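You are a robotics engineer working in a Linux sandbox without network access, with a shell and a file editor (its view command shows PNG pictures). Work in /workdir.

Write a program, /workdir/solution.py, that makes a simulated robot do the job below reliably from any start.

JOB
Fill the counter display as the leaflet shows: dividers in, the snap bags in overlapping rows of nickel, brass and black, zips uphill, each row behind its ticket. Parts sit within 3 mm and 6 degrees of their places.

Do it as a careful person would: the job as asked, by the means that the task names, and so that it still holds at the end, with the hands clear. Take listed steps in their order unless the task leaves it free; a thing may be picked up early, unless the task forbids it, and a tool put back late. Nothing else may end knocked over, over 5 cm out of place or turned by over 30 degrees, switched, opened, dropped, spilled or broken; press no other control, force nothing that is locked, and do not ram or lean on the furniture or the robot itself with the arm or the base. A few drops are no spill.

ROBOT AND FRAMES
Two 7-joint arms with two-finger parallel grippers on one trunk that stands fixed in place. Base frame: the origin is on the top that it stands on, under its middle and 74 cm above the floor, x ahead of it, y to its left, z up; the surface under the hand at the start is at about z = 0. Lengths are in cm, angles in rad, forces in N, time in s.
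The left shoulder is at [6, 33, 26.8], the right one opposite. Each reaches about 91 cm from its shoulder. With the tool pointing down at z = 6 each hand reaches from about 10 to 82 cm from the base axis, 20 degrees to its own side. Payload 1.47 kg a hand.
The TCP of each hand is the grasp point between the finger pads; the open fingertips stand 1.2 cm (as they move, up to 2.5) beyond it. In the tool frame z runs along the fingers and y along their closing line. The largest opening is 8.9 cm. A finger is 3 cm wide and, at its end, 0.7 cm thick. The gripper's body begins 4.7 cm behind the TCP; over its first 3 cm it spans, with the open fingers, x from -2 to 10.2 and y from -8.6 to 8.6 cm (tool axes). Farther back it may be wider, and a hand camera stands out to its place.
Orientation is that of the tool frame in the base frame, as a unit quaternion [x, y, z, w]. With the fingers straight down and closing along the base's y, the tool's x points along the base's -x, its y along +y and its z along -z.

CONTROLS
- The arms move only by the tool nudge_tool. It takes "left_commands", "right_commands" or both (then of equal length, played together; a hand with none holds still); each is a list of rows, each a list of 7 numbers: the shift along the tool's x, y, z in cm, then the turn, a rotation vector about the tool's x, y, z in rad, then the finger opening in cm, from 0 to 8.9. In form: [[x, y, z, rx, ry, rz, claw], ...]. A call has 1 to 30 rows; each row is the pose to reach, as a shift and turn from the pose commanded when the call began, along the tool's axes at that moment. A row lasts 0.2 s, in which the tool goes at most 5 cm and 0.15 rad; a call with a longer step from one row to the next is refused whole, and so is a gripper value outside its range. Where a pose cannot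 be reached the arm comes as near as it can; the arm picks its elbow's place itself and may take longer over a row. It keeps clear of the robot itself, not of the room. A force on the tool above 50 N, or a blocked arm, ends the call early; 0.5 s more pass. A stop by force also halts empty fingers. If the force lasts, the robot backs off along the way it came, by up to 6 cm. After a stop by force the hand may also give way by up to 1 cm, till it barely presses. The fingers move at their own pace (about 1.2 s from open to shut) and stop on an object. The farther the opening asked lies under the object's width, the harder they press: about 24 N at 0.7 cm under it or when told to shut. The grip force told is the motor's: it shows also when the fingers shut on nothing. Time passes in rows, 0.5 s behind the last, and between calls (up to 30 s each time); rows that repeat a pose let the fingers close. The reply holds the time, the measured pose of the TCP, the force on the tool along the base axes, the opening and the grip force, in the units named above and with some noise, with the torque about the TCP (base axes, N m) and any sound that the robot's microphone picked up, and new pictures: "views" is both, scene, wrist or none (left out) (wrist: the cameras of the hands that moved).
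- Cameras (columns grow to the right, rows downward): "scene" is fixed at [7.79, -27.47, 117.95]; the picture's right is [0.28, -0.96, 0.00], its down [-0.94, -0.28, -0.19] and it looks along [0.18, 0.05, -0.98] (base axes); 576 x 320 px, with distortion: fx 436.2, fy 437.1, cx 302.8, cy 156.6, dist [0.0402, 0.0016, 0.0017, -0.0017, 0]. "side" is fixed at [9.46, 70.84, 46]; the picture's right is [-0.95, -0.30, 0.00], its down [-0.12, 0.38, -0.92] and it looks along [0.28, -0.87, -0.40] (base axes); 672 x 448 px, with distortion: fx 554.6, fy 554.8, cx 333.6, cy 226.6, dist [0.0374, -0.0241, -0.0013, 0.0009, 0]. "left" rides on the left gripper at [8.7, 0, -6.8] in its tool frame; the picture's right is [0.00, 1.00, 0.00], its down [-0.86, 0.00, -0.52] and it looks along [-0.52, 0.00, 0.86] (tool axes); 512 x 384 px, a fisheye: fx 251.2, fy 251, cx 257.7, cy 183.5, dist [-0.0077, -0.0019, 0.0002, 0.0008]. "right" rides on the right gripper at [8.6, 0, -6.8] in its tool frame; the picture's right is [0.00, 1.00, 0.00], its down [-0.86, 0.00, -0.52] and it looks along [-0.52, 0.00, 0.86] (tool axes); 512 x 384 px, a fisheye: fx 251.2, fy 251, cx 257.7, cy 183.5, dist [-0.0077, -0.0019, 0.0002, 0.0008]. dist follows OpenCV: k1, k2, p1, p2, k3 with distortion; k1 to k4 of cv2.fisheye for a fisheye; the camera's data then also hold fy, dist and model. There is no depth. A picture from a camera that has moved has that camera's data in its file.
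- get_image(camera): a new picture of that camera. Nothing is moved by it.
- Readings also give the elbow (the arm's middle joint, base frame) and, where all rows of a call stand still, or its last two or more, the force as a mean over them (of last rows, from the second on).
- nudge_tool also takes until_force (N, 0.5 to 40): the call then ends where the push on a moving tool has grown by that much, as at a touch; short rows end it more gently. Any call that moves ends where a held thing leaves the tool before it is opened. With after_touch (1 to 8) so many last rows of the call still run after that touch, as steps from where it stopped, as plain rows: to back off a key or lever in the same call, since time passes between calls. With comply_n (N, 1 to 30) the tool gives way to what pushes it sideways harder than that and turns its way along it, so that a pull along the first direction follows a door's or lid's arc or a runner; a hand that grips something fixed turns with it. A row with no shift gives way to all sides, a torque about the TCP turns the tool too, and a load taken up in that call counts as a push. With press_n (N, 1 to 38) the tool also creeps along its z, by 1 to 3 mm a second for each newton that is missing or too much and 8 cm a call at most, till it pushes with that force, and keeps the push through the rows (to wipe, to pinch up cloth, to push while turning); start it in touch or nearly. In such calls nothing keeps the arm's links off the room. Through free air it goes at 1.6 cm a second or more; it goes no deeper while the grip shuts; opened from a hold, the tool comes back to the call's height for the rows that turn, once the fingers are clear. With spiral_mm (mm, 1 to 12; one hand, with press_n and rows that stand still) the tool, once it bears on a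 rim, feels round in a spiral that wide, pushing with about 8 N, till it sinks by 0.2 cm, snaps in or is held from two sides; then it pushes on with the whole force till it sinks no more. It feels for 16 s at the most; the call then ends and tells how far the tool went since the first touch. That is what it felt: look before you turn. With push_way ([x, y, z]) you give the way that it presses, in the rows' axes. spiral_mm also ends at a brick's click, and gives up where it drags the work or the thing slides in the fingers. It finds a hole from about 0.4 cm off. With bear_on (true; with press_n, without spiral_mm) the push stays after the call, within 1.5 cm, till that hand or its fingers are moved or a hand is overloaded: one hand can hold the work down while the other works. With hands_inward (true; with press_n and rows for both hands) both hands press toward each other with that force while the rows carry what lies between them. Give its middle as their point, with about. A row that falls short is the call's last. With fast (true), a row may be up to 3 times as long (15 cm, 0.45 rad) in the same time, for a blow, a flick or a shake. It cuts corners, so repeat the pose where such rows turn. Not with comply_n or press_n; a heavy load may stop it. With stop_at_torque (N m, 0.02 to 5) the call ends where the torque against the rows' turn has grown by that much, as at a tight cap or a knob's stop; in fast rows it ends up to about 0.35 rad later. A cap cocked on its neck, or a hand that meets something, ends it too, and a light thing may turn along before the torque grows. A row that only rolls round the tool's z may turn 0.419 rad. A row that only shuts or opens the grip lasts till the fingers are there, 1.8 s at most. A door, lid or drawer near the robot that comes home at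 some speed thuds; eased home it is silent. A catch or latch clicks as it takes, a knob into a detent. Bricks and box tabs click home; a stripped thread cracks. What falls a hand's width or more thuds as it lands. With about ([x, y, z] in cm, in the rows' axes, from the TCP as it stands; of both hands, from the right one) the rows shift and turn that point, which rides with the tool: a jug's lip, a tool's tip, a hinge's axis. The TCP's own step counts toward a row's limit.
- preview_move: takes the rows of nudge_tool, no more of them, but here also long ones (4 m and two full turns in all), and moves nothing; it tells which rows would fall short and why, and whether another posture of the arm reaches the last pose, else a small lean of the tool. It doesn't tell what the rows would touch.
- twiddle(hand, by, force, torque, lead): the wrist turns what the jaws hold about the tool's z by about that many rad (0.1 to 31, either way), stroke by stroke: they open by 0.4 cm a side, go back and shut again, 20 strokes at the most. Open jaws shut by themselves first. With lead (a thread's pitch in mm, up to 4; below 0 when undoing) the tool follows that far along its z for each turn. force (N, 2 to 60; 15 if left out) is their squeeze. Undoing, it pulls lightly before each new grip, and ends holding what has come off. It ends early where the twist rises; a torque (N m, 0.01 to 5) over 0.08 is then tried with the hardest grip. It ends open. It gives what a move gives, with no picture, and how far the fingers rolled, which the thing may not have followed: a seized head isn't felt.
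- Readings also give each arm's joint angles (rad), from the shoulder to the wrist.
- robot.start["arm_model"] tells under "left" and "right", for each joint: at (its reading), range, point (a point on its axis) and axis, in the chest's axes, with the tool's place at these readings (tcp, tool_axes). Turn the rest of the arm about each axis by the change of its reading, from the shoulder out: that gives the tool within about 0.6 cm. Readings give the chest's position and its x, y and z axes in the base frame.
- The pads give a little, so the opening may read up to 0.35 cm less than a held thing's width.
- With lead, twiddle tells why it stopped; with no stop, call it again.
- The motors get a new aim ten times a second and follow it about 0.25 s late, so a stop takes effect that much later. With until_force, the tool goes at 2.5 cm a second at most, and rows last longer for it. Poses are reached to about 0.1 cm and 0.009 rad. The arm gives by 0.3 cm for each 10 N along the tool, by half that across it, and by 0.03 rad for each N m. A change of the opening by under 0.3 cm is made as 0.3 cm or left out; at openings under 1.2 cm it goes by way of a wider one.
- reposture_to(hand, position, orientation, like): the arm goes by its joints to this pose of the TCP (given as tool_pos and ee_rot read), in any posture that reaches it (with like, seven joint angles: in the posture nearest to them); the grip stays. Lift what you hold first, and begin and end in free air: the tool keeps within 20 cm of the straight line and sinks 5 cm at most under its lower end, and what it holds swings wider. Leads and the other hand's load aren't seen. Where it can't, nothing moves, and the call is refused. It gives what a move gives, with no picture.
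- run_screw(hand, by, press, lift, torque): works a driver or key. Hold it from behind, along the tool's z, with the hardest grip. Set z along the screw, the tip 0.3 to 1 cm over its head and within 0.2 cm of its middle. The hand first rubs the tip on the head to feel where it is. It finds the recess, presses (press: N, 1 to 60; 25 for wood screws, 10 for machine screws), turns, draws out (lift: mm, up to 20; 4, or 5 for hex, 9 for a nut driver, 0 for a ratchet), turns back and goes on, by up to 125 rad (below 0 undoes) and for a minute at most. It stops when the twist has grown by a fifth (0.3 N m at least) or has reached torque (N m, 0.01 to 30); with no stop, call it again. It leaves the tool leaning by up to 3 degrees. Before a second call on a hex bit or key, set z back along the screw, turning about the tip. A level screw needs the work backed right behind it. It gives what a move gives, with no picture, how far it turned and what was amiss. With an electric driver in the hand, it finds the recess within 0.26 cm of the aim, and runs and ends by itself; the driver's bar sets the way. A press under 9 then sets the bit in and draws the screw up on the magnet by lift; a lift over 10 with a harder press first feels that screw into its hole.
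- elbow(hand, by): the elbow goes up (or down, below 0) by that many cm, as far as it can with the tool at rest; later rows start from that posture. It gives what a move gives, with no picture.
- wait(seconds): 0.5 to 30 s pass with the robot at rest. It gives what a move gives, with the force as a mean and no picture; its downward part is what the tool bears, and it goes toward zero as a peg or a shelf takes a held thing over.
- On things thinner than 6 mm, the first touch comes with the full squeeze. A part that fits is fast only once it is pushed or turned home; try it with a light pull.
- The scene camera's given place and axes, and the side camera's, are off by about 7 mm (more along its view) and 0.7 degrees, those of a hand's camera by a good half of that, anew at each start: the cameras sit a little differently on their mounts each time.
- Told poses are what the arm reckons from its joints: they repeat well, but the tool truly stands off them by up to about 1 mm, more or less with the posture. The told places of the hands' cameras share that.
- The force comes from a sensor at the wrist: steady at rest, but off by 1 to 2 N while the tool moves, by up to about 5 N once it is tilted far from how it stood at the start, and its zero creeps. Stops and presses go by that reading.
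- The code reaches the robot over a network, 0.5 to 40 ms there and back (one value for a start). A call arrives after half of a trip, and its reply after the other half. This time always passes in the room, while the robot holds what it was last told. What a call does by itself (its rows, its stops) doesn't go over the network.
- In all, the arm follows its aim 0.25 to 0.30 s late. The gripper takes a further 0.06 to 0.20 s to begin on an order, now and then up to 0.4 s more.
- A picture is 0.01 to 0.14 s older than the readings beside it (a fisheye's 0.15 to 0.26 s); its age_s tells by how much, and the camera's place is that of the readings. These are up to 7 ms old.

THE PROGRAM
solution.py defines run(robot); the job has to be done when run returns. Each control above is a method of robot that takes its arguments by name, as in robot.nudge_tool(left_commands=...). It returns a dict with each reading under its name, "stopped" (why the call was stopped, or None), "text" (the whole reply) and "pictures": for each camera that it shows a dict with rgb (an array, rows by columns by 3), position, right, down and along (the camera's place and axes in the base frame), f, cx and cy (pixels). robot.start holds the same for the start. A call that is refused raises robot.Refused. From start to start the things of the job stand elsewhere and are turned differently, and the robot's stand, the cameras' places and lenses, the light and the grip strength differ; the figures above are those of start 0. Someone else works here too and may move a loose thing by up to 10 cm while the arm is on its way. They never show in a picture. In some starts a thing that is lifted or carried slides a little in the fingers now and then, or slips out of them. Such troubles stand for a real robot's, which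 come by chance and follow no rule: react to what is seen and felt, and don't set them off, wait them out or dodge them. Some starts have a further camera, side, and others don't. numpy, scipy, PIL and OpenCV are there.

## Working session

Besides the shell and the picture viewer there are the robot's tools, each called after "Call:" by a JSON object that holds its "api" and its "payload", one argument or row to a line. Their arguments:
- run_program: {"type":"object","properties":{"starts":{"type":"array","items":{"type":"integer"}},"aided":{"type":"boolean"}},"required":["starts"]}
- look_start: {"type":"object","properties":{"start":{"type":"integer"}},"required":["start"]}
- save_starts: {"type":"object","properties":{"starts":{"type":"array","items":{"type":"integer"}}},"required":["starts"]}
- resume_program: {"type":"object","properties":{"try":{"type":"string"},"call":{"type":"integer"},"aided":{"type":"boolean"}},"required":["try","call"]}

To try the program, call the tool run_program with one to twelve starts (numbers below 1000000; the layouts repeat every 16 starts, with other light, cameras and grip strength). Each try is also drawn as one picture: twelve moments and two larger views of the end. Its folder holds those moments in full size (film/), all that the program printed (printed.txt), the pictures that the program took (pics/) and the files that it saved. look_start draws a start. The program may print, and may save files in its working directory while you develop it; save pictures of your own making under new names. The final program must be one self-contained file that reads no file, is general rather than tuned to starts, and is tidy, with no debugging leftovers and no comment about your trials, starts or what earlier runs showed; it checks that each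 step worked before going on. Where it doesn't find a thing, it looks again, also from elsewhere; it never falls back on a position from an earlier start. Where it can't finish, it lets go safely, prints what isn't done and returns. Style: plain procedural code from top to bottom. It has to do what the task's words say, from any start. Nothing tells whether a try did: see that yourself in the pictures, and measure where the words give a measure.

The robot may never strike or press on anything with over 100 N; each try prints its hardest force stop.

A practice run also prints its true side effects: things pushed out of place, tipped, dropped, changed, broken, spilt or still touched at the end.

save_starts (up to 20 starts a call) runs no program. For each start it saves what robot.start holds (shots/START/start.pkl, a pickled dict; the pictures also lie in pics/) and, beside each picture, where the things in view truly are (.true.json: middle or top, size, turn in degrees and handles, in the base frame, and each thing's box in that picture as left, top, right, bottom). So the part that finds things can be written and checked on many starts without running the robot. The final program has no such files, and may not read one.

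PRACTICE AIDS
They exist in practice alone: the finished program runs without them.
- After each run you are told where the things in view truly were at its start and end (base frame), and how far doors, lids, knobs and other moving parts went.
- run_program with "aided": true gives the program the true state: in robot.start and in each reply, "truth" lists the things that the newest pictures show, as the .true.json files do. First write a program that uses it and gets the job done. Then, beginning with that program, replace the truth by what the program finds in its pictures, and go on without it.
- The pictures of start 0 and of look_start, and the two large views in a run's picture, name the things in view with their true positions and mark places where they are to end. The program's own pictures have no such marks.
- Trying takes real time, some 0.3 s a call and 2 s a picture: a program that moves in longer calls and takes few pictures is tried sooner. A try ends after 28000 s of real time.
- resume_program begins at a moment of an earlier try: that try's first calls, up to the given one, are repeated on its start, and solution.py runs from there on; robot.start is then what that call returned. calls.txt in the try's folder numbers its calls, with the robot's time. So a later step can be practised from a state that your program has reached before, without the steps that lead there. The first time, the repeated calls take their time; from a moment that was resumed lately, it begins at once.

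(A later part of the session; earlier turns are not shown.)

```bash
cd /workdir/dev; sed -n 1,420p p5_job.py
```

```text
# ---------------------------------------------------------------- looking around

SWEEP = ((0, 0), (4, 28), (4, -28), (-14, 36), (-14, -36), (18, -34), (18, 30), (-16, 0))
ZONE = 52.0
HOVER = 7.5
MOST_FAILURES = 24


def look_any(st, target, distance, headings=None, pitch=-0.45):
    return (look(st, st['main'], target, distance, headings, pitch)
            or look(st, other(st['main']), target, distance, headings, pitch))


def sweep(st, distance, offsets):
    """Pictures of the table around the display."""
    views = [look_any(st, st['display'][0] + [*offset, 0], distance) for offset in offsets]
    return [view for view in views if view]


def find_display(st):
    """Find the display roughly with the fixed camera, then exactly from above. Returns that view."""
    for attempt in range(3):
        scene = make_view(st['robot'].get_image(camera='scene')['pictures']['scene'])
        found = search([scene], DISPLAY_PATTERN, flat_pose(40, 0, 0), (40, 100), 0.7, degrees(0, 175, 5), (), 2, 15)
        places = [pose[0] for score, pose in found if score > 0.15]
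        if attempt == 2:
            places += [np.array([32.0, y, 0]) for y in (0, -25, 25, -50, 50, -75, 75)]
        for place in places:
            st['main'] = min(HANDS, key=lambda h: apart(place, st['arms'][h]['base']))
            view = look(st, st['main'], place, 42)
            pose = view and spot_display(st, view, place)
            if pose:
                st['display'] = level(pose)
                return view
        take_over(st, HANDS[attempt % 2])
        park(st, HANDS[attempt % 2])
    raise Setback('the display is nowhere to be seen')


def calibrate_hand(st, hand):
    """Picture the display from all sides, to learn how a hand's camera sits on its mount."""
    sightings = []
    for quarter in range(4):
        headings = yaw_of(st['display'][1]) + quarter * np.pi / 2 + np.array([-0.4, 0.4])
        view = look(st, hand, st['display'][0] + 2 * Z, 25, headings, -0.1)
        pose = view and spot_display(st, view, st['display'][0])
        if pose:
            sightings = [s for s in sightings if apart(s[1][0], pose[0]) < 1.5] + [(view, pose)]
            st['display'] = level(pose)
    if len(sightings) < 2:
        st['hands'] = [other(hand)]
        raise Setback(f"the {hand} hand's camera can't make out the display")
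    calibrate(st, hand, sightings)
    note('calibrated', hand, len(sightings), st['mount'][hand], st['display'][0], np.degrees(yaw_of(st['display'][1])))  #dbg
    st['calibrated'].append(hand)
    return [view for view, _ in sightings]


def survey(st):
    """Map the table from high up, then calibrate the camera of the hand that is nearer to the display.

    Whatever lies beyond the mapped zone counts as tall."""
    for hand in HANDS:
        rise(st, hand, HIGH)
    views = [find_display(st), *sweep(st, 44, SWEEP[1:3])]
    beyond = flat_pose(65, st['display'][0][1], 0)
    for score, rough in search(views, LEAFLET_PATTERN, beyond, (20, 40), 0.7, degrees(-150, -30, 3)):
        note('leaflet %.2f' % score, rough[0], np.degrees(yaw_of(rough[1])))  #dbg
        if score > 0.55:
            exact = search(views, LEAFLET_PATTERN, rough, 2, 0.25, degrees(-4, 4, 1))[0][1]
            st['tall'].append(placed(exact, LEAFLET))
    for side in (-1, 1):
        st['tall'].append(solid(corners((20, 100), beyond[0][1] + side * np.array([ZONE + 3, 160]), (0, 28))))
    st['surveyed'] = True
    views += calibrate_hand(st, st['main'])
    st['views'] = [remount(view, st['mount'][view['hand']]) for view in views]


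def is_loose(st, pose, views):
    """Whether a place lies on the open table, near the display and with bare wood around it."""
    local = apply(invert(st['display']), pose[0])
    wood = np.concatenate([values_at(view, WOOD, apply(pose, outline(4.6, 4.6, 0.3, 1.0))) for view in views])
    return ((abs(local[0]) > 13 or abs(local[1]) > 12) and abs(pose[0][1] - st['display'][0][1]) < ZONE
            and clearance(pose[0] + Z, tall_solids(st)) > 0.3 and (wood > 0.5).sum() > 0.4 * np.isfinite(wood).sum())


def candidates(st, part, views, centre, reach, count):
    """Places on the open table that look like the part, as (score, pose), the best first."""
    found = search(views, part['pattern'], flat_pose(*centre[:2], 0), reach, 0.2, part['yaws'], tall_solids(st), count)
    found = [(score - 0.3 * wrong_finish(part, views, pose), pose)
             for score, pose in found if is_loose(st, pose, views)]
    return sorted([f for f in found if f[0] > 0.42], key=lambda f: -f[0])


def guesses(st, part, spot):
    """Likely places of a part: from the first pictures of the table, then from new ones.

    A spot close to the arm's base gets a part from close by, so that the wrist needn't flip on the way."""
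    taken, base = solids_of(st['emptied']), st['arms'][st['main']]['base']
    found = [f for f in candidates(st, part, st['views'], st['display'][0], (36, ZONE), 24)
             if clearance(f[1][0] + Z, taken) > 0.8]
    note('guesses', part['name'], ['%.2f (%.0f,%.0f)' % (s, *p[0][:2]) for s, p in found[:5]])  #dbg
    yield from [level(pose) for kind, pose in st['emptied'] if kind['kind'] == part['kind'] == 'ticket'][-1:]
    outward = (part['kind'] == 'bag') * np.sign(apart(apply(st['display'], spot[0]), base) - 23) / 200
    found = [(score + outward * apart(pose[0], base) - 0.12 * (clearance(pose[0] + Z, st['stand'][:2]) < 8), pose)
             for score, pose in found[:3] if score > 0.7 * found[0][0]]
    yield from [pose for _, pose in sorted(found, key=lambda f: -f[0])] * 2
    for name, place in st['falls'][::-1]:
        if name == part['name']:
            for guess in (place, level(shifted(place, (st['display'][0] - place[0]) / 2)), level(st['display'])):
                st['dropped'] = guess
                yield guess
    for offset in SWEEP:
        for view in sweep(st, 34, [offset]):
            found = candidates(st, part, [view], view['camera'][0], 26, 12)
            note('sweep', offset, ['%.2f (%.0f,%.0f)' % (s, *p[0][:2]) for s, p in found[:5]])  #dbg
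            yield from [pose for _, pose in found[:2]]


def refine(part, view, rough, edges):
    """A standing or lying part's exact pose near a rough one, or None if it isn't there."""
    if part['kind'] == 'bag':
        score, pose = fit_pile(view, part, rough, 0.9, 12)
        note('  pile %.2f' % score, pose[0], truth_error(part, pose))  #dbg
        return pose if score > 0.18 else None
    pose, share, count = fit([view], rough, part[edges], (6, 4, 2), (0.5, 0.5, 0.03, 0.002, 0.002, 0.05))
    note('  plate %.2f %d' % (share, count), pose[0], truth_error(part, pose))  #dbg
    least_share, least_count = (0.55, 3) if edges == 'top edges' else (0.7, 6)
    return chain(rough, level(chain(invert(rough), pose))) if share >= least_share and count >= least_count else None


def recognise(st, part, view, near):
    """The exact pose of such a part in a picture, near the given place if there are several, or None."""
    found = candidates(st, part, [view], near, 16, 10)
    for _, rough in sorted(found, key=lambda f: apart(f[1][0], near) / 40 - f[0])[:3]:
        rough = search([view], part['pattern'], rough, 0.6, 0.1, degrees(-6, 6, 1.5))[0][1]
        pose = refine(part, view, rough, 'edges')
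        if pose and not wrong_finish(part, [view], pose):
            return pose
    return None


def inspect(st, part, guess):
    """Look closely at a likely place. Returns the part's pose, with a bag's zip toward +y, or None."""
    distance, pitch, slants = part['look']
    used = []
    for _ in range(4):
        headings = [yaw_of(guess[1]) + half + slant for half in (0, np.pi) for slant in slants]
        headings = [h for h in headings if all(abs(wrap(h - u)) > 0.15 for u in used)]
        view = look_any(st, guess[0] + 2 * Z, distance, headings, pitch) or look_any(st, guess[0] + Z, distance + 7)
        pose = view and recognise(st, part, view, guess[0])
        if pose is None:
            return None
        if apart(pose[0], guess[0]) < 4 and abs(wrap(yaw_of(pose[1]) - yaw_of(guess[1]), np.pi)) < 0.5:
            if part['kind'] != 'bag':
                return pose
            ahead, behind = flap(view, pose), flap(view, turned(pose, np.pi))
            note('  flap %.3f %.3f shine %.2f' % (ahead, behind, shine([view], pose, PILE_INSIDE, outline(3.1, 3.7, 1.0, 0.8), 70)))  #dbg
            one_flap = max(ahead, behind) > max(0.012, 2.5 * min(ahead, behind))
            if one_flap and fit_pile(view, part, pose, 0.1, 0)[0] > 0.48:
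                return pose if ahead > behind else turned(pose, np.pi)
            used.append(np.arctan2(-view['tool'][1][1, 0], -view['tool'][1][0, 0]))
        guess = pose
    return None


def track_display(st, view, blockers=(), trust=1.0):
    """Bring the display's pose up to date from a picture. Returns whether the picture showed it."""
    fits = [fit_display(st, view, level(st['display']), reaches, FLAT, blockers) for reaches in ((3, 2), (7, 4, 2))]
    moved = max(share for _, share in fits) < 0.72 and spot_display(st, view, st['display'][0], blockers)
    if moved:
        fits.append(fit_display(st, view, level(moved), (4, 2), FLAT, blockers))
    pose, share = max(fits, key=lambda f: f[1])
    note('  display %.2f' % share, pose[0], np.degrees(yaw_of(pose[1])).round(2))  #dbg
    if share < 0.64:
        return False
    change = pose[0] - st['display'][0]
    st['display'] = shifted(pose, (trust - 1) * change) if np.linalg.norm(change) < 0.3 else pose
    return True


def bare(view, pose):
    """What share of the table under and around a bag at this pose is bare in the picture."""
    wood = values_at(view, WOOD, apply(pose, corners(np.r_[-4.5:4.5:10j], np.r_[-4:6:11j], (0.9,))))
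    return np.nan_to_num(wood, nan=0.7).mean()


# ---------------------------------------------------------------- picking and placing

def refused(st, hand, pose):
    """Whether the hand has failed to get to such a pose before."""
    return any(hand == h and np.linalg.norm(pose[0] - p[0]) < 1.5 and np.linalg.norm(rotvec(pose[1].T @ p[1])) < 0.15
               for h, p in st['refused'])


def reach_for(st, hand, pose, gap, floor):
    """Postures in which the hand can come straight down to the pose with its camera above the floor's height."""
    if refused(st, hand, pose) or apply(pose, [10.2, 0, -5.9])[2] < floor:
        return []
    return postures(st, hand, [shifted(pose, HOVER * Z), pose], gap)


def choose(st, part, source, targets, hands=None):
    """The easiest way to take a part to one of the targets, as (hand, grip, postures at the source, target)."""
    best, least = None, np.inf
    ways = [(penalty + 3 * (hand != st['main']), hand, grip)
            for hand in hands or st['hands'] for penalty, grip in part['grips']]
    for penalty, hand, grip in sorted(ways, key=lambda w: w[0]):
        if penalty > least:
            break
        picks = reach_for(st, hand, chain(source, grip), part['open'][0], part['camera floor'])
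        for extra, target in targets:
            if not picks or penalty + picks[0][0] + extra > least:
                continue
            puts = reach_for(st, hand, chain(chain(st['display'], target), grip), part['release'], 5.3)
            for pick, put in ((a, b) for a in picks for b in puts):
                cost = penalty + extra + pick[0] + put[0] + effort(pick[1], put[1]) + sway(st, hand, pick[1], put[1])
                if cost < least:
                    best, least = (hand, grip, [(p[0] + 3 * (p is not pick), p[1]) for p in picks], target), cost
    return best


def approach(st, hand, pose, options, aside=0):
    """Bring the hand over a pose that it can come down to. A pose that the robot won't take isn't chosen again."""
    if not (travel(st, hand, shifted(pose, HOVER * Z + aside), options) and can_slide(st, hand, pose)):
        st['refused'].append((hand, pose))
        raise Setback(f"the {hand} hand can't get there")


def lower(st, hand, goal, force):
    """Go down gently till something firm is in the way. Returns how far the hand stays above the goal."""
    short = np.inf
    while True:
        arrived = slide(st, hand, goal, 0.4, until_force=force)
        before, short = short, st['aim'][hand][0][2] - goal[0][2]
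        note('  lower short %.2f' % short, st['now'][hand + '_contact_force']) if not arrived else 0  #dbg
        if arrived or short < 0.3 or before - short < 0.25:
            return short


def push_in(st, part, hand, seat, sag):
    """Lower a plate to its seat, though it may have slid down in the fingers. Returns whether it is in its slot.

    A ticket that meets the pocket's rim feels round for the slot; beside the pocket it would sink deeper than in it."""
    short = lower(st, hand, shifted(seat, -sag * Z), 3.5)
    if short < part['allowed'] or part['kind'] == 'divider':
        return short - sag < part['allowed']
    height = pose_now(st, hand)[0][2]
    reply = st['robot'].nudge_tool(**{hand + '_commands': [[0, 0, 0, 0, 0, 0, st['gap'][hand]]] * 2},
                                   press_n=6, spiral_mm=5, push_way=(-st['aim'][hand][1][2]).tolist())
    note('  spiral', pose_now({'now': reply}, hand)[0] - pose_now(st, hand)[0], reply['time_s'] - st['now']['time_s'])  #dbg
    settle(st, hand, reply, pose_now({'now': reply}, hand))
    sunk, snug = height - pose_now(st, hand)[0][2], 'two sides' in (reply['stopped'] or '')
    return sunk < 1.45 and (snug or sunk > 0.7 or short - sag - sunk < part['allowed'])


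def let_go(st, hand, gap):
    """Open the fingers and draw the hand up."""
    st['load'] = None
    set_gap(st, hand, gap)
    rise(st, hand, st['aim'][hand][0][2] + HOVER + 1, 1.5)


def held_pose(part, view, hold):
    """A plate's pose in the hand as the picture shows it; it may have slid down."""
    expected = chain(view['tool'], hold)
    for sag in (2.0, 0.02):
        pose, share, _ = fit([view], expected, part['held edges'], (9, 5, 3, 2), (0.4, 0.1, sag, 0.003, 0.003, 0.02))
        if -1.8 < pose[0][2] - expected[0][2] < -0.4:
            break
    note('  held %.2f %d' % (share, _), chain(invert(expected), pose)[0], np.degrees(rotvec(chain(invert(expected), pose)[1])), view['gap'], 'TRUE', truth_held(part, expected))  #dbg
    note('  end', measure(view, pose, DIVIDER_ENDS, 2, ())[3]) if part['kind'] == 'divider' else 0  #dbg
    if part['kind'] == 'divider' and part['failures'] < 2:
        if share < 0.45 or (measure(view, pose, DIVIDER_ENDS, 2, ())[3] < 0.06).any():
            raise Setback("the divider doesn't sit straight in the fingers")
    return chain(invert(view['tool']), pose) if share >= 0.6 else hold


def grasp(st, part, hand):
    """Shut the fingers. Returns whether they hold something as thick as the part."""
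    return part['widths'][0] < set_gap(st, hand, part['shut']) < part['widths'][1]


def take_up(st, part, hand, points, back):
    """Take note of the load in a hand, and of the tool's pose at which it can be put back."""
    gap = gap_now(st, hand)
    st['load'], st['dropped'] = {**part, 'from': back, 'points': points, 'least gap': gap - min(0.3, gap / 2)}, None


def lift(st, hand):
    here = st['aim'][hand]
    slide(st, hand, shifted(here, 1.5 * Z), 0.5)
    rise(st, hand, here[0][2] + HOVER + 0.5)


def pick(st, part, source, plan):
    """Grasp and lift a part, every other time with the fingers less wide. Returns its pose in the hand."""
    hand, grip, options, _ = plan
    opening = part['open'][part['failures'] % 2]
    take_over(st, hand)
    set_gap(st, hand, opening)
    approach(st, hand, chain(source, grip), options)
    seen = refine(part, snap(st, hand), source, 'top edges')
    if seen and apart(seen[0], source[0]) < 0.85:
        shift, rot = chain(invert(source), seen if hand in st['calibrated'] else source)
        source = chain(source, (shift * part['seen from above'], rot if part['kind'] == 'divider' else np.eye(3)))
    elif part['failures'] < 2:
        raise Setback(f"the {part['name']} is no longer where it was")
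    at, hold = chain(source, grip), invert(grip)
    if source[1][2, 2] < 0.99:
        lower(st, hand, shifted(at, 3 * source[1][:, 2]), 5)
    if lower(st, hand, at, 5) > 0.6 + source[0][2] / 5 or not grasp(st, part, hand):
        note('  missed', gap_now(st, hand))  #dbg
        let_go(st, hand, opening)
        raise Setback(f"the fingers missed the {part['name']}")
    note('  gripped', gap_now(st, hand), st['now'][hand + '_grip_force'], st['now'][hand + '_contact_force'])  #dbg
    st['emptied'].append((part, source))
    take_up(st, part, hand, apply(hold, part['points']), at)
    lift(st, hand)
    return hold


def hover(st, part, hand, hold, target, heights=()):
    """Picture a part over its target, also from the lower heights. Returns the tool's pose at the target."""
    heights, at = list(heights), chain(chain(st['display'], target), invert(hold))
    for round_number in range(len(heights) + 4):
        over, here = shifted(at, st['display'][1] @ [0, part['aside'], 0]), st['aim'][hand]
        if clearance(apply(over, hand_points(0.0)), st['stand']) < 0.5:
            over = at
        if apart(over[0], here[0]) > 1.8 or np.linalg.norm(rotvec(at[1].T @ here[1])) > 0.1:
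            rise(st, hand, at[0][2] + HOVER)
            approach(st, hand, at, reach_for(st, hand, at, part['release'], 0), over[0] - at[0])
        elif heights:
            slide(st, hand, shifted(over, heights.pop(0) * Z), 1.5)
        elif round_number:
            return at
        view = snap(st, hand)
        seen = hold if part['kind'] == 'bag' else held_pose(part, view, hold)
        if not track_display(st, view, solids_of([(part, seen)], view['tool']), 0.5 if part['kind'] == 'bag' else 1.0):
            raise Setback('the display is out of sight')
        seat = apply(st['display'], target[0]), level(st['display'])[1] @ target[1]
        at = chain(seat, invert(seen))
    raise Setback('the display keeps moving')


def press_top(st, hand, top, force):
    """Press on a plate that a fingertip should just touch at this pose. Returns how far it stands too high."""
    outward = 0.35 * top[1][:, 1] * np.sign(top[1][:, 1] @ (top[0] - st['arms'][hand]['base']))
    set_gap(st, hand, 0.0)
    for aside in (outward, -outward):
        slide(st, hand, shifted(top, aside + 1.5 * Z), 1.0)
        high = lower(st, hand, shifted(top, aside - 0.8 * Z), force) - 0.8
        note('  stands high by %.2f' % high)  #dbg
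        slide(st, hand, shifted(top, (2.0 + max(high, 0)) * Z), 1.0)
        if high > -0.45:
            break
    return high


def touching(pose, height):
    """The pose, raised or lowered so that the shut fingertips end at this height."""
    return shifted(pose, (height - apply(pose, hand_points(0.0))[:, 2].min()) * Z)


def press_home(st, part, hand, target):
    """Let go of a plate and press on its top. Returns how far it stands too high."""
    here = st['aim'][hand]
    top = touching(here, target[0][2] + part['top'])
    rise(st, hand, min(touching(here, WALL_Z)[0][2], here[0][2] + 0.5), 0.3)
    st['load'] = None
    set_gap(st, hand, part['release'])
    rise(st, hand, top[0][2] + 1.6, 1.0)
    high = press_top(st, hand, top, 4)
    if high < -0.45:
        st['dropped'] = flat_pose(*here[0][:2], 0)
        raise Setback(f"the {part['name']} has fallen over")
    return high


def insert(st, part, hand, hold, target):
    """Lower a plate into its slot, a little to one side after another if it catches."""
    for shift in part['tries']:
        at = hover(st, part, hand, hold, chain(target, ([*shift, 0], np.eye(3))), [part['way in'][0][1]])
        *way, seat = [shifted(at, st['display'][1] @ [0, back, height]) for back, height in part['way in']]
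        sag = max(0, at[0][2] - chain(chain(st['display'], target), invert(hold))[0][2])
        if all(lower(st, hand, goal, 3.5) < 0.4 for goal in way[1:]) and push_in(st, part, hand, seat, sag):
            held, load = st['aim'][hand], st['load']
            if press_home(st, part, hand, target) < 0.35:
                return
            set_gap(st, hand, part['release'])
            lower(st, hand, held, 4)
            set_gap(st, hand, part['shut'])
            st['load'] = load
        note('  insert failed', shift)  #dbg
        rise(st, hand, way[0][0][2], 0.5)
    raise Setback(f"the {part['name']} won't go into its slot")


def deliver(st, part, hand, hold, target):
    if part['kind'] == 'bag':
        at = hover(st, part, hand, hold, target)
        if not slide(st, hand, shifted(at, 4 * Z), 1.5) or lower(st, hand, at, 4) > 1.5:
            raise Setback(f"something is in the way of the {part['name']}")
        let_go(st, hand, part['release'])
    else:
        insert(st, part, hand, hold, target)
        rise(st, hand, st['aim'][hand][0][2] + HOVER - 2)


def set_down(st, hand, pose):
    """Put the load down with the tool at the pose or, if the hand can't get there, right below it."""
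    load = st['load']
    rise(st, hand, pose[0][2] + HOVER)
    if not travel(st, hand, shifted(pose, HOVER * Z), reach_for(st, hand, pose, load['release'], 0)):
        pose = shifted(st['aim'][hand], (pose[0][2] - st['aim'][hand][0][2]) * Z)
    lower(st, hand, pose, 4)
    let_go(st, hand, load['release'])
    return level(pose)
```

```bash
cd /workdir/dev; sed -n 420,700p p5_job.py; cat x_tk.py
```

```text
def put_back(st):
    """Put the load, if there is one, back where it came from."""
    try:
        if st['load']:
            st['dropped'] = set_down(st, st['working'], st['load']['from'])
    except Setback:
        pass


def relay(st, part, source, targets):
    """Carry a bag to a bare place from which it can be taken to a target. Returns its new pose, or None."""
    places = [pose for kind, pose in st['emptied']
              if kind['kind'] == 'bag' and apart(pose[0], source[0]) > 9 and not in_display(st, pose[0])]
    for place in sorted(places, key=lambda p: apart(p[0], source[0])):
        ends = [(0, chain(invert(st['display']), pose)) for pose in (place, turned(place, np.pi))
                if choose(st, part, pose, targets)]
        plan = choose(st, part, source, ends, HANDS)
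        view = plan and look_any(st, place[0], 22)
        if view and bare(view, place) > 0.93:
            hold, place = pick(st, part, source, plan), chain(st['display'], plan[3])
            note('  relay to', place[0])  #dbg
            set_down(st, plan[0], chain(place, invert(hold)))
            return place
    return None


def drag(st, source, height, goals):
    """Draw a lying part, with the fingertips on it, to the first goal within reach. Returns that goal, or None."""
    presses = [grip_on(heading, pitch, (0, 0, height), 2.42) for pitch in (0, 0.12, 0.3, -0.3, 0.5)
               for heading in np.r_[0:16:2, 1:16:2] * np.pi / 8]
    hands = sorted(HANDS, key=lambda h: (apart(source[0], st['arms'][h]['base']) < 15, h != st['main']))
    for ahead, hand, goal, press in product((0, 1.7), hands, goals, presses):
        way = ahead * (goal[0] - source[0]) / max(apart(goal[0], source[0]), 1.7)
        at, end = shifted(chain(source, press), way), shifted(chain(goal, press), way)
        options = not refused(st, hand, at) and postures(st, hand, [shifted(at, HOVER * Z), at, end], 0.0)
        if options:
            take_over(st, hand)
            set_gap(st, hand, 0.0)
            approach(st, hand, at, options)
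            lower(st, hand, shifted(at, -1.0 * Z), 3)
            note('  drag', hand, goal[0] - source[0], st['aim'][hand][0] - at[0], st['now'][hand + '_contact_force'])  #dbg
            slide(st, hand, chain(goal, chain(invert(source), st['aim'][hand])), 0.3, press_n=6)
            note('  dragged', pose_now(st, hand)[0] - at[0], st['now'][hand + '_contact_force'])  #dbg
            st['aim'][hand] = pose_now(st, hand)
            if apart(st['aim'][hand][0], end[0]) > 1.5:
                st['refused'].append((hand, at))
            let_go(st, hand, 0.0)
            return level(goal)
    return None


def bag_goals(st, part, source, targets):
    """Places near a bag where there is room to grasp it, the best first."""
    goals = [shifted(source, length * way) for length in (4, 6.5) for way in RING]
    goals.sort(key=lambda goal: -bare(st['view'], goal) - 0.05 * min(clearance(goal[0] + Z, tall_solids(st)), 9))
    return [goal for goal in goals[:12] if choose(st, part, goal, targets)][:5] or goals[:2]


# ---------------------------------------------------------------- things that have fallen

def find_bag(st, part, place):
    """The pose of the middle of a bag's pile that lies near a place, on the table or on top of something, or None."""
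    top = look_any(st, place, 30)
    if not top:
        return None
    if apart(place, st['display'][0]) < 18:
        track_display(st, top)
    seated = [apply(st['display'], spot[0]) + 1.2 * Z for kind, spot in st['done']
              if kind['kind'] == 'bag' and COLOUR[kind['finish']] == COLOUR[part['finish']]]
    found = search([top], part['pattern'], flat_pose(*place[:2], 0, 1), 16, 0.2, part['yaws'], tall_solids(st), 12)
    found = [(score - apart(pose[0], place) / 50 - 0.5 * any(apart(pose[0], spot) < 3.2 for spot in seated), pose)
             for score, pose in found if score > 0.4]
    note('  stray?', ['%.2f (%.0f,%.0f)' % (s, *p[0][:2]) for s, p in found])  #dbg
    for _, rough in sorted(found, key=lambda f: -f[0])[:4]:
        views = [look_any(st, rough[0] + Z, 21, yaw_of(rough[1]) + side * np.pi / 2 + np.array([0, -0.4, 0.4]), -0.1)
                 for side in (-1, 1)]
        st['around'] = [top] + [view for view in views if view]
        poses = search_space(st['around'], part['fallen']['pattern'], rough[0], 1.2, st['dice'], tall_solids(st))
        for pose in poses[:1]:
            note('  stray level', pose[0], np.degrees(yaw_of(pose[1])).round(), pose[1][:, 2], truth_list(part))  #dbg
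            askew = abs(wrap(yaw_of(pose[1]) - yaw_of(st['display'][1]), np.pi)) > 0.35
            another = not in_display(st, pose[0]) and pose[0][2] < 1.7 and wrong_finish(part, st['around'], level(pose))
            if not another and all(np.linalg.norm((pose[0] - spot) * [1, 1, 2 * askew]) > 2.4 for spot in seated):
                return pose
    return None


def all_round(st, place):
    """Slanting pictures of a place from four sides."""
    views = []
    for hand in (st['main'], other(st['main'])):
        if len(views) < 3:
            sides = [look(st, hand, place + 2 * Z, 25, side * np.pi / 2 + np.array([0, -0.4, 0.4]), 0.0)
                     for side in range(4)]
            views += [view for view in sides if view]
    return views


def seated_plates(st):
    return solids_of([(part, spot) for part, spot in st['done'] if part['kind'] != 'bag'], st['display'])


def find_plate(st, part, place):
    """The pose of a plate that has fallen near a place, whichever way it lies or stands, or None."""
    seated, template = seated_plates(st), part['fallen']['pattern']
    for _ in range(2):
        views = st['around'] = all_round(st, place * [1, 1, 0])
        roughs = views and search_space(views, template, place, 7, st['dice'], tall_solids(st) + seated)
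        fits = [fit_plate(part, views, rough) for rough in roughs[:8]]
        fits = [(sure - apart(pose[0], place) / 60, pose) for sure, pose in fits
                if sure > 0.55 and clearance(pose[0], seated) > 0]
        if not fits:
            return None
        pose = max(fits, key=lambda f: f[0])[1]
        note('  fallen', pose[0], 'up', pose[1][:, 1], 'normal', pose[1][:, 2], truth_list(part))  #dbg
        if apart(pose[0], place) < 8:
            break
        place = pose[0]
    return shifted(level(pose), 0.12 * Z) if pose[0][2] < 0.33 and pose[1][2, 2] > 0.98 else pose


def clutter(st, points):
    """From 0 to 1, how much there is on the table at the points, by the two pictures that show it barest."""
    return 1 - np.sort(np.nan_to_num([values_at(view, BARE, points) for view in st['around']]), 0)[-2:].mean(0)


def finger_places(part, at):
    """Where the open fingers come down beside a fallen part."""
    span = part['fallen']['span']
    aside = span / 2 + np.array([0.6, 1.0, 1.4])
    points = apply(at, corners(np.linspace(-1.4, 1.4, 5), np.r_[-aside, aside], (fingertip(span) - 0.6,)))
    return points - (points[:, 2:] - points[:, 2].min()) * Z


def cramped(st, place):
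    """A cost for a place so near an arm's column or the camera post that a leaning hand has little room there."""
    return (sum(max(0, 26 - apart(place, st['arms'][h]['base'])) for h in HANDS) + max(0, 22 - np.hypot(*place[:2]))) / 12


def plate_goals(st, part, pose):
    """Poses near a lying plate's with bare table on the way and beside its edges, the best first."""
    points, _, weights = part['fallen']['pattern']
    body = apply(pose, points[weights > 0]) * [1, 1, 0]
    own = [solid((body + np.r_[0.2 * RING - Z, 0.2 * RING + Z][:, None]).reshape(-1, 3))]
    grips = [chain(pose, grip) for _, grip in part['fallen']['pinches']]
    fingers = np.array([finger_places(part, at) for at in grips]) * [1, 1, 0]
    reachable = pose[1][2, 2] < 0.95 or any(reach_for(st, st['main'], at, 7.4, 5.6) for at in grips)

    def cost(shift):
        swept, beside = (np.where(distances(p[..., None, :], own)[0] < 0.5, 0.25, clutter(st, p))
                         for p in (body + np.linspace(shift / 5, shift, 5)[:, None], fingers + shift))
        downhill = np.clip(2 * pose[1][:, 2] @ shift / np.linalg.norm(shift), -0.5, 0.3)
        return (2 * swept.mean() + beside.mean(1).min() + np.linalg.norm(shift) / 40 - downhill
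                + cramped(st, pose[0] + shift))

    shifts = sorted((length * way for length in (2, 3.5, 5, 7, 10) for way in RING), key=cost)
    note('  goals', ['%s %.2f' % (s[:2], cost(s)) for s in shifts[:3]])  #dbg
    return [flat_pose(*(pose[0] + shift)[:2], 0 if reachable else 0.8, pose[0][2]) for shift in shifts[:4]]


def in_display(st, place):
    return (np.abs(apply(invert(st['display']), place)[:2]) < (12.6, 11.4)).all()


def pinches(st, part, pose):
    """Ways to pinch a fallen part with nothing else between the fingers, as (hand, grip, tool's pose, postures)."""
    span = part['fallen']['span']
    swept = corners(np.linspace(-1.5, 1.5, 7), np.linspace(-span / 2 - 1.5, span / 2 + 1.5, 40), (fingertip(span),))
    walls = [placed(st['display'], wall) for wall in DISPLAY_SOLIDS[1:5]] + seated_plates(st)
    ways = []
    for penalty, grip in part['fallen']['pinches']:
        at = chain(pose, grip)
        crowded = 0 if part['kind'] == 'bag' or in_display(st, at[0]) else clutter(st, finger_places(part, at)).mean()
        while clearance(apply(at, swept), walls) < 0.05:
            at, penalty = shifted(at, 0.1 * Z), penalty + 0.6
        for hand in HANDS if crowded < 0.25 + 0.02 * part['failures'] else ():
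            options = reach_for(st, hand, at, span + 1.4, 5.6)
            if options:
                cost = penalty + 8 * crowded + options[0][0] + 2 * (hand != st['main'])
                ways.append((cost + part['failures'] * st['dice'].random() / 2, hand, grip, at, options))
    return [way[1:] for way in sorted(ways, key=lambda w: w[0])]


def pinch(st, part, pose, hand, at, options):
    """Take hold of a fallen part by two opposite edges and lift it. Returns the tool's pose in the part's frame."""
    span = part['fallen']['span']
    take_over(st, hand)
    set_gap(st, hand, span + 1.2)
    approach(st, hand, at, options)
    short = lower(st, hand, at, 4)
    if short > 1.6 or set_gap(st, hand, span - part['fallen']['squeeze']) < span - part['fallen']['give']:
        note('  pinch missed %.2f' % short, gap_now(st, hand), st['now'][hand + '_contact_force'])  #dbg
        let_go(st, hand, span + 1.2)
        part['missed'] = True
        raise Setback(f"the fingers missed the {part['name']}")
    note('  pinched %.2f' % short, gap_now(st, hand), st['now'][hand + '_grip_force'], st['now'][hand + '_contact_force'])  #dbg
    grip = chain(invert(pose), st['aim'][hand])
    points = apply(invert(grip), part['fallen']['pattern'][0])
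    take_up(st, {**part, 'release': span + 1.0}, hand, points, st['aim'][hand])
    lift(st, hand)
    return grip


def backed(pose):
    return chain(pose, (-9 * Z, np.eye(3)))


def plan_meeting(st, part, giver, grip, targets):
    """Where the hands can meet with a plate between them, as (the giver's pose, the other hand's plan, its pose)."""
    best, least, tilt = None, np.inf, turn(X, np.pi / 4 - grip[1][1, 2] / 3)
    for x, y, yaw in product((32, 40, 25), (0, -10, 10), (0, -0.5, 0.5)):
        plate = np.array([x, y, 16.0]), turn(Z, yaw + np.pi * (giver == 'left')) @ tilt
        offer, upright = chain(plate, grip), chain(plate, part['fallen']['upright'])
        gives = postures(st, giver, [backed(offer), offer], part['fallen']['span'] + 1.4)
        plan = gives and gives[0][0] < least and choose(st, part, upright, targets, [other(giver)])
        takes = plan and postures(st, plan[0], [backed(chain(upright, plan[1])), chain(upright, plan[1])], 4.0)
        if takes and gives[0][0] + takes[0][0] < least:
            best, least = (offer, plan, chain(upright, plan[1])), gives[0][0] + takes[0][0]
        if least < 1:
            break
    return best


def work_beside(st, hand):
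    """Let one hand work while the other stays where it is, as an obstacle."""
    tool, pivots, _ = forward(st['arms'][other(hand)], joints_now(st, other(hand)))
    points = apply(tool, hand_points(gap_now(st, other(hand))))
    st['working'], st['partner'] = hand, [solid(np.r_[points, pivots[3:] + 5 * Z, pivots[3:] - 5 * Z])]


def hand_over(st, part, giver, offer, plan, take):
    """Pass a plate that is pinched by its edges to the other hand, which takes it by its faces."""
    taker, load = plan[0], st['load']
    if not travel(st, giver, offer, postures(st, giver, [offer, backed(offer)], gap_now(st, giver))):
        raise Setback(f"the {giver} hand can't get there")
    st['load'], st['dropped'] = None, flat_pose(*offer[0][:2], 0)
    set_gap(st, taker, 4.0)
    options = postures(st, taker, [backed(take), take], 4.0)
    work_beside(st, taker)
    near = travel(st, taker, backed(take), options)
    taken = near and slide(st, taker, take, 0.8) and grasp(st, part, taker)
    note('  hand-over', near, taken, gap_now(st, taker), st['now'][taker + '_contact_force'], truth_snap(st, taker, part))  #dbg
    keeper, leaver = (taker, giver) if taken else (giver, taker)
    set_gap(st, leaver, load['release'] if taken else 4.0)
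    if near:
        slide(st, leaver, backed(st['aim'][leaver]), 1.5)
    work_beside(st, leaver)
    park(st, leaver)
    st['working'], st['partner'] = keeper, []
    if not taken:
        st['load'] = load
        raise Setback(f"the {taker} hand can't take the {part['name']} over")
    homes = [pose for kind, pose in st['emptied'] if kind['name'] == part['name']] or [chain(st['display'], plan[3])]
    take_up(st, part, taker, apply(invert(plan[1]), part['points']), chain(homes[0], plan[1]))


def stand_up(st, part, pose, targets):
    """Bring a lying plate to one of the targets, by way of both hands, or else draw it to where there is more room.

    Returns that target, or None."""
    ready = pose[1][2, 2] > 0.8 and (in_display(st, pose[0]) or not part['missed'])
    for giver, grip, at, options in pinches(st, part, pose) if ready else ():
        meeting = other(giver) in st['hands'] and plan_meeting(st, part, giver, grip, targets)
        if meeting:
            offer, plan, take = meeting
            taker = plan[0]
            if taker not in st['calibrated']:
                calibrate_hand(st, taker)
            depth = (pinch(st, part, pose, giver, at, options)[0] - grip[0]) @ grip[1][:, 2]
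            hand_over(st, part, giver, chain(offer, (depth * Z, np.eye(3))), plan, take)
            deliver(st, part, taker, invert(plan[1]), plan[3])
            return plan[3]
    goal = drag(st, flat_pose(*pose[0][:2], 0, pose[0][2]), 0.15, plate_goals(st, part, pose))
    st['dropped'], part['missed'] = goal or st['dropped'], False
    return None


def lift_off(st, part, pose):
    """Lift a bag off whatever it has fallen on and lay it where a bag has been. Returns its new pose."""
    places = [turned(place, half) for kind, place in st['emptied'][::-1] for half in (0, np.pi)
# dev harness: tickets only; one is gripped high (as if slid), two are dropped in front of their pockets
MODE = {}
_hover = hover
def hover(st, part, hand, hold, target, heights=()):
    at = _hover(st, part, hand, hold, target, heights)
    if MODE.pop('drop', 0):
        rng = MODE['rng']
        goal = shifted(st['aim'][hand], st['display'][1] @ [rng.uniform(-2, 2), -rng.uniform(0, 0.6), rng.uniform(0, 3)])
        if can_slide(st, hand, goal): slide(st, hand, goal)
        note('DROP', part['name'], st['aim'][hand][0])
        load, st['load'] = st['load'], None
        set_gap(st, hand, 1.5); rise(st, hand, st['aim'][hand][0][2] + 3); set_gap(st, hand, 0.0); st['load'] = load
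        settle(st, hand, st['robot'].wait(seconds=0.5), st['aim'][hand])
    return at
_grasp = grasp
def grasp(st, part, hand):
    sag = MODE.pop('sag', 0)
    if sag:
        note('SAG', sag); slide(st, hand, shifted(st['aim'][hand], sag * Z), 0.5)
    return _grasp(st, part, hand)
def run(robot):
    st = begin(robot); watch(st)
    MODE['rng'] = rng = np.random.default_rng(int(abs(robot.start['pictures']['scene']['position'][0] * 1000 + robot.start['left_tool_pos'][1] * 77)))
    try:
        survey(st)
        kinds = rng.permutation(['sag', 'sag', 'drop'])
        for finish, kind in zip(('brass', 'black', 'nickel'), kinds):
            MODE[str(kind)] = rng.uniform(0.7, 1.3); part = ticket(finish)
            try: fill(st, part); note('RECOVERED', kind, part['name'], part['failures'])
            except Setback as reason: note('GAVE UP', kind, reason)
    except Setback as reason: note('GAVE UP', reason)
    finally:
        finish_log(st)
MOST_FAILURES = 12
SWEEP = SWEEP[:3]
```

```bash
cd /workdir; sed -n 28,52p runs/049_start202/notes.txt | cut -c1-220; echo; sed -n 14,32p runs/049_start206/notes.txt | cut -c1-220; echo; sed -n 352,373p runs/049_start203/notes.txt | cut -c1-220; ls runs/049_start202 runs/049_start202/film; cat runs/049_start202/printed.txt | tail -30
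```

```text
[13|109]   display 0.89 [ 27.42 -20.66   0.10] -95.68
[13|109]   TRUE [ -0.07 -10.46   2.40] yaw -0 tilt 0
[13|109] RECOVERED sag brass ticket 0
[13|109] guesses black ticket ['0.58 (47,13)', '0.51 (47,16)']
[14|113]   plate 1.00 11 [ 33.56 -47.61  -0.00] err [-0.10  0.15] -1.0
[15|115]   plate 0.91 10 [ 33.47 -47.70  -0.02] err [-0.01  0.07] -2.9
[15|115] black ticket at [ 33.47 -47.70   0.00] plan right [ 0.64 -0.00 -0.76] [ 0.04 -0.30  0.00  2.77 -0.85  1.01  2.32]
[16|122]   plate 1.00 5 [ 33.56 -47.70   0.00] err [-0.01  0.16] -0.2
[16|126] SAG 0.9720797464367292
[16|129]   gripped 0.2 23.9 [0.6, -0.5, 0.5]
[17|134]   held 0.75 3 [-0.36  0.00 -0.00] [-0.00 -0.00  0.20] 0.2 TRUE [-0.11  0.01 -1.07] tilt 2
[17|134]   display 0.98 [ 27.42 -20.64   0.06] -95.83
[18|136]   held 0.80 4 [-0.07 -0.16 -0.96] [ 0.03 -0.00  1.15] 0.2 TRUE [-0.05  0.03 -1.07] tilt 2
[18|136]   display 1.00 [ 27.41 -20.63   0.04] -95.78
[18|139]   lower short 2.22 [0.1, -0.1, 0.6]
[18|140]   lower short 2.09 [0.1, 0.0, 1.5]
[18|140] STOP nudge_tool stopped in row 2 (right hand): it sank and bears again, or is held from two sides; the commanded pose is now the measured one
[18|140]   spiral [-0.21  0.26 -1.17] 6.700000000000017
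[18|153]   lower short 0.82 [0.5, 0.4, 1.7]
[18|154]   lower short 0.78 [0.5, 0.3, 3.0]
[18|154]   stands high by -0.02
[19|157]   display 1.00 [ 27.44 -20.67   0.05] -95.85
[19|157]   TRUE [  8.31 -10.51   2.90] yaw -0 tilt 11
[19|157] RECOVERED sag black ticket 0
[19|157] guesses nickel ticket ['0.96 (33,-56)', '0.75 (41,-55)', '0.67 (41,-50)', '0.67 (44,-56)', '0.64 (39,30)']

[13|89] brass ticket at [ 34.92 -40.10   0.00] plan right [ 0.48 -0.00 -0.88] [ 0.15 -0.34  0.00  2.74 -0.60  0.96  2.21]
[14|95]   plate 1.00 5 [ 34.88 -40.10  -0.00] err [ 0.00 -0.02] 0.5
[14|100] SAG 1.2326205330921463
[14|104]   gripped 0.22 24.4 [0.0, 0.0, 0.4]
[15|109]   held 0.00 0 [-0.06  0.06  0.00] [-0.01 -0.00  1.12] 0.22 TRUE [ 0.01  0.03 -1.21] tilt 0
[15|109]   display 1.00 [ 30.03 -20.57   0.10] -85.51
[16|111]   held 1.00 4 [-0.12 -0.08 -0.92] [ 0.02 -0.00 -1.23] 0.22 TRUE [-0.05 -0.05 -1.17] tilt 0
[16|111]   display 1.00 [ 30.04 -20.57   0.09] -85.55
[16|115]   lower short 2.19 [-0.3, 0.0, 0.2]
[16|116]   lower short 2.05 [-0.7, -0.2, 0.2]
[16|116] STOP nudge_tool stopped in row 2 (right hand): it sank and bears again, or is held from two sides; the commanded pose is now the measured one
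[16|116]   spiral [-0.04  0.37 -0.80] 4.900000000000006
[16|127]   lower short 0.83 [0.1, -0.5, 2.2]
[16|128]   lower short 0.84 [-0.3, -0.5, 1.8]
[16|128]   stands high by 0.04
[17|131]   display 0.99 [ 30.02 -20.57   0.06] -85.45
[17|131]   TRUE [ -0.03 -10.43   2.90] yaw 0 tilt 11
[17|131] RECOVERED sag brass ticket 0
[17|131] guesses black ticket ['0.62 (44,18)', '0.45 (34,-48)']

[159|1101] guesses black ticket ['0.47 (-1,16)', '0.43 (43,16)']
[160|1108]   plate 1.00 11 [ 37.01 -47.82  -0.00] err [-0.05  0.13] -0.4
[161|1110]   plate 0.91 10 [ 36.93 -47.94  -0.02] err [0.04 0.02] -1.9
[161|1110] black ticket at [ 36.93 -47.94   0.00] plan right [ 0.64 -0.00 -0.76] [-0.03 -0.37  0.00  2.84 -1.05  0.81  2.16]
[162|1118]   plate 1.00 5 [ 37.03 -47.91   0.00] err [0.04 0.12] 0.1
[162|1122] SAG 1.0058866242803894
[162|1125]   gripped 0.19 23.3 [-0.2, -0.3, -0.7]
[163|1130]   held 0.60 3 [-0.08  0.07 -0.72] [-0.01 -0.00 -0.56] 0.19 TRUE [ 0.01  0.07 -1.02] tilt 1
[163|1130]   display 1.00 [ 27.84 -20.06  -0.01] -86.04
[164|1132]   held 0.00 0 [0.00 0.00 0.00] [0.00 0.00 0.00] 0.19 TRUE [-0.01  0.06 -1.01] tilt 0
[164|1132]   display 1.00 [ 27.85 -20.02   0.02] -86.04
[164|1136]   lower short 1.04 [-0.5, -1.0, 0.8]
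[164|1137]   lower short 1.04 [-0.3, -0.8, 0.3]
[164|1137] STOP nudge_tool stopped in row 2 (right hand): it sank and bears again, or is held from two sides; the commanded pose is now the measured one
[164|1137]   spiral [-0.25  0.05  0.00] 6.0
[164|1149]   lower short 0.76 [-0.5, -0.1, 0.1]
[164|1150]   lower short 0.71 [-0.5, -0.3, -0.6]
[164|1150]   stands high by -0.09
[165|1153]   display 1.00 [ 27.75 -20.02   0.03] -86.23
[165|1153]   TRUE [ 7.07 -6.78  2.90] yaw -48 tilt 92
[165|1153] RECOVERED sag black ticket 0
[165|1153] guesses nickel ticket ['0.97 (39,-56)', '0.70 (46,-56)', '0.66 (48,-42)', '0.65 (47,-51)', '0.65 (50,-56)']
runs/049_start202:
calls.txt
film
film.png
log.pkl
notes.txt
pics
printed.txt
solution.py
st.pkl

runs/049_start202/film:
00_0s.png
01_14s.png
02_30s.png
03_49s.png
04_81s.png
05_98s.png
06_112s.png
07_134s.png
08_164s.png
09_193s.png
10_227s.png
11_279s.png
real 578 s, 35 pictures, 3 done
```

```bash
cd /workdir; ls runs/049_start202/pics | sed -n 1,60p | tr '\n' ' '; grep -nE "ticket|WALL_Z|POCKET|TICKET|SLOT" dev/p2*.py dev/p3*.py dev/p1*.py dev/p4*.py | cut -c1-200; cat dev/pics.py; grep -n "def truth_final\|TRUE" dev/dbg.py
```

```text
000_left.json 000_left.png 000_right.json 000_right.png 000_scene.json 000_scene.png 000_side.json 000_side.png 001_scene.json 001_scene.png 006_right.json 006_right.png 009_right.json 009_right.png 013_right.json 013_right.png 017_right.json 017_right.png 021_right.json 021_right.png 025_right.json 025_right.png 028_right.json 028_right.png 032_right.json 032_right.png 038_right.json 038_right.png 049_right.json 049_right.png 052_right.json 052_right.png 064_right.json 064_right.png 068_right.json 068_right.png 085_right.json 085_right.png 089_right.json 089_right.png 092_right.json 092_right.png 098_right.json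 098_right.png 109_right.json 109_right.png 112_right.json 112_right.png 128_right.json 128_right.png 131_right.json 131_right.png 135_right.json 135_right.png 140_right.json 140_right.png 149_right.json 149_right.png 153_right.json 153_right.png dev/p1_geom.py:1:"""Fill the counter display: dividers, three tiers of snap bags from the back, then the tickets.
dev/p1_geom.py:4:The display's frame has x to the right, y uphill and z up, seen from its ticket side.
dev/p1_geom.py:23:SLOT_X = 4.136
dev/p1_geom.py:27:FLOOR_Z, WALL_Z = 0.4, 2.8
dev/p1_geom.py:28:POCKET_Y, POCKET_Z = -10.61, 1.56
dev/p4_see.py:211:        x = side * SLOT_X
dev/p4_see.py:219:        mouth = np.array([x, POCKET_Y, POCKET_Z])
dev/p4_see.py:307:TICKET_RIM = (-3, -1.83), (3, -1.83), (3, 1.83), (-3, 1.83)
dev/p4_see.py:308:TICKET_WORD = corners(np.linspace(-2.3, 2.3, 30), np.linspace(0.65, 1.2, 4), (0,))
dev/p4_see.py:309:TICKET_MARGINS = corners((-2.5, -2.3, 2.3, 2.5), (-0.3, -0.1, 0.1), (0,))
dev/p4_see.py:310:TICKET_FACE = corners(np.linspace(-2.6, 2.6, 7), (0,), (2.4, 3.1, 3.8))
dev/p4_see.py:311:TICKET_AROUND = np.r_[corners(np.linspace(-2.6, 2.6, 5), (-1.2, 1.2), (3.1,)),
dev/p4_see.py:365:def ticket(finish):
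dev/p4_see.py:368:    A ticket that lies flat is so thin that only the corners of leaning fingers get hold of it."""
dev/p4_see.py:380:    return {'name': finish + ' ticket', 'kind': 'ticket', 'finish': finish,
dev/p4_see.py:381:            'fallen': {**fallen_plate(TICKET_RIM, colour, layer, sign), 'span': 6.0, 'give': 0.18, 'pinches': pinches},
dev/p4_see.py:382:            'pattern': pattern((TICKET_FACE, colour, 1), (TICKET_AROUND, colour, -1.2)),
dev/p4_see.py:430:        bright = shine(views, pose, TICKET_FACE, TICKET_AROUND, 50) / 0.42
dev/p4_see.py:441:    """How much ink a ticket has where its big word belongs, and how pale the ground of that word is."""
dev/p4_see.py:444:        word, margins = (values_at(view, LIGHT, apply(pose, points)) for points in (TICKET_WORD, TICKET_MARGINS))
dev/p4_see.py:459:    if part['kind'] == 'ticket':
from dv import *
import sys
L=load(sys.argv[1]); idx=[int(a) for a in sys.argv[2:]]
ims=[label(L[i]['view']['rgb'],f"{i} t={L[i]['t']:.0f}") for i in idx]
while len(ims)%3: ims.append(ims[0]*0)
save('a',np.vstack([np.hstack(ims[i:i+3]) for i in range(0,len(ims),3)]))
```

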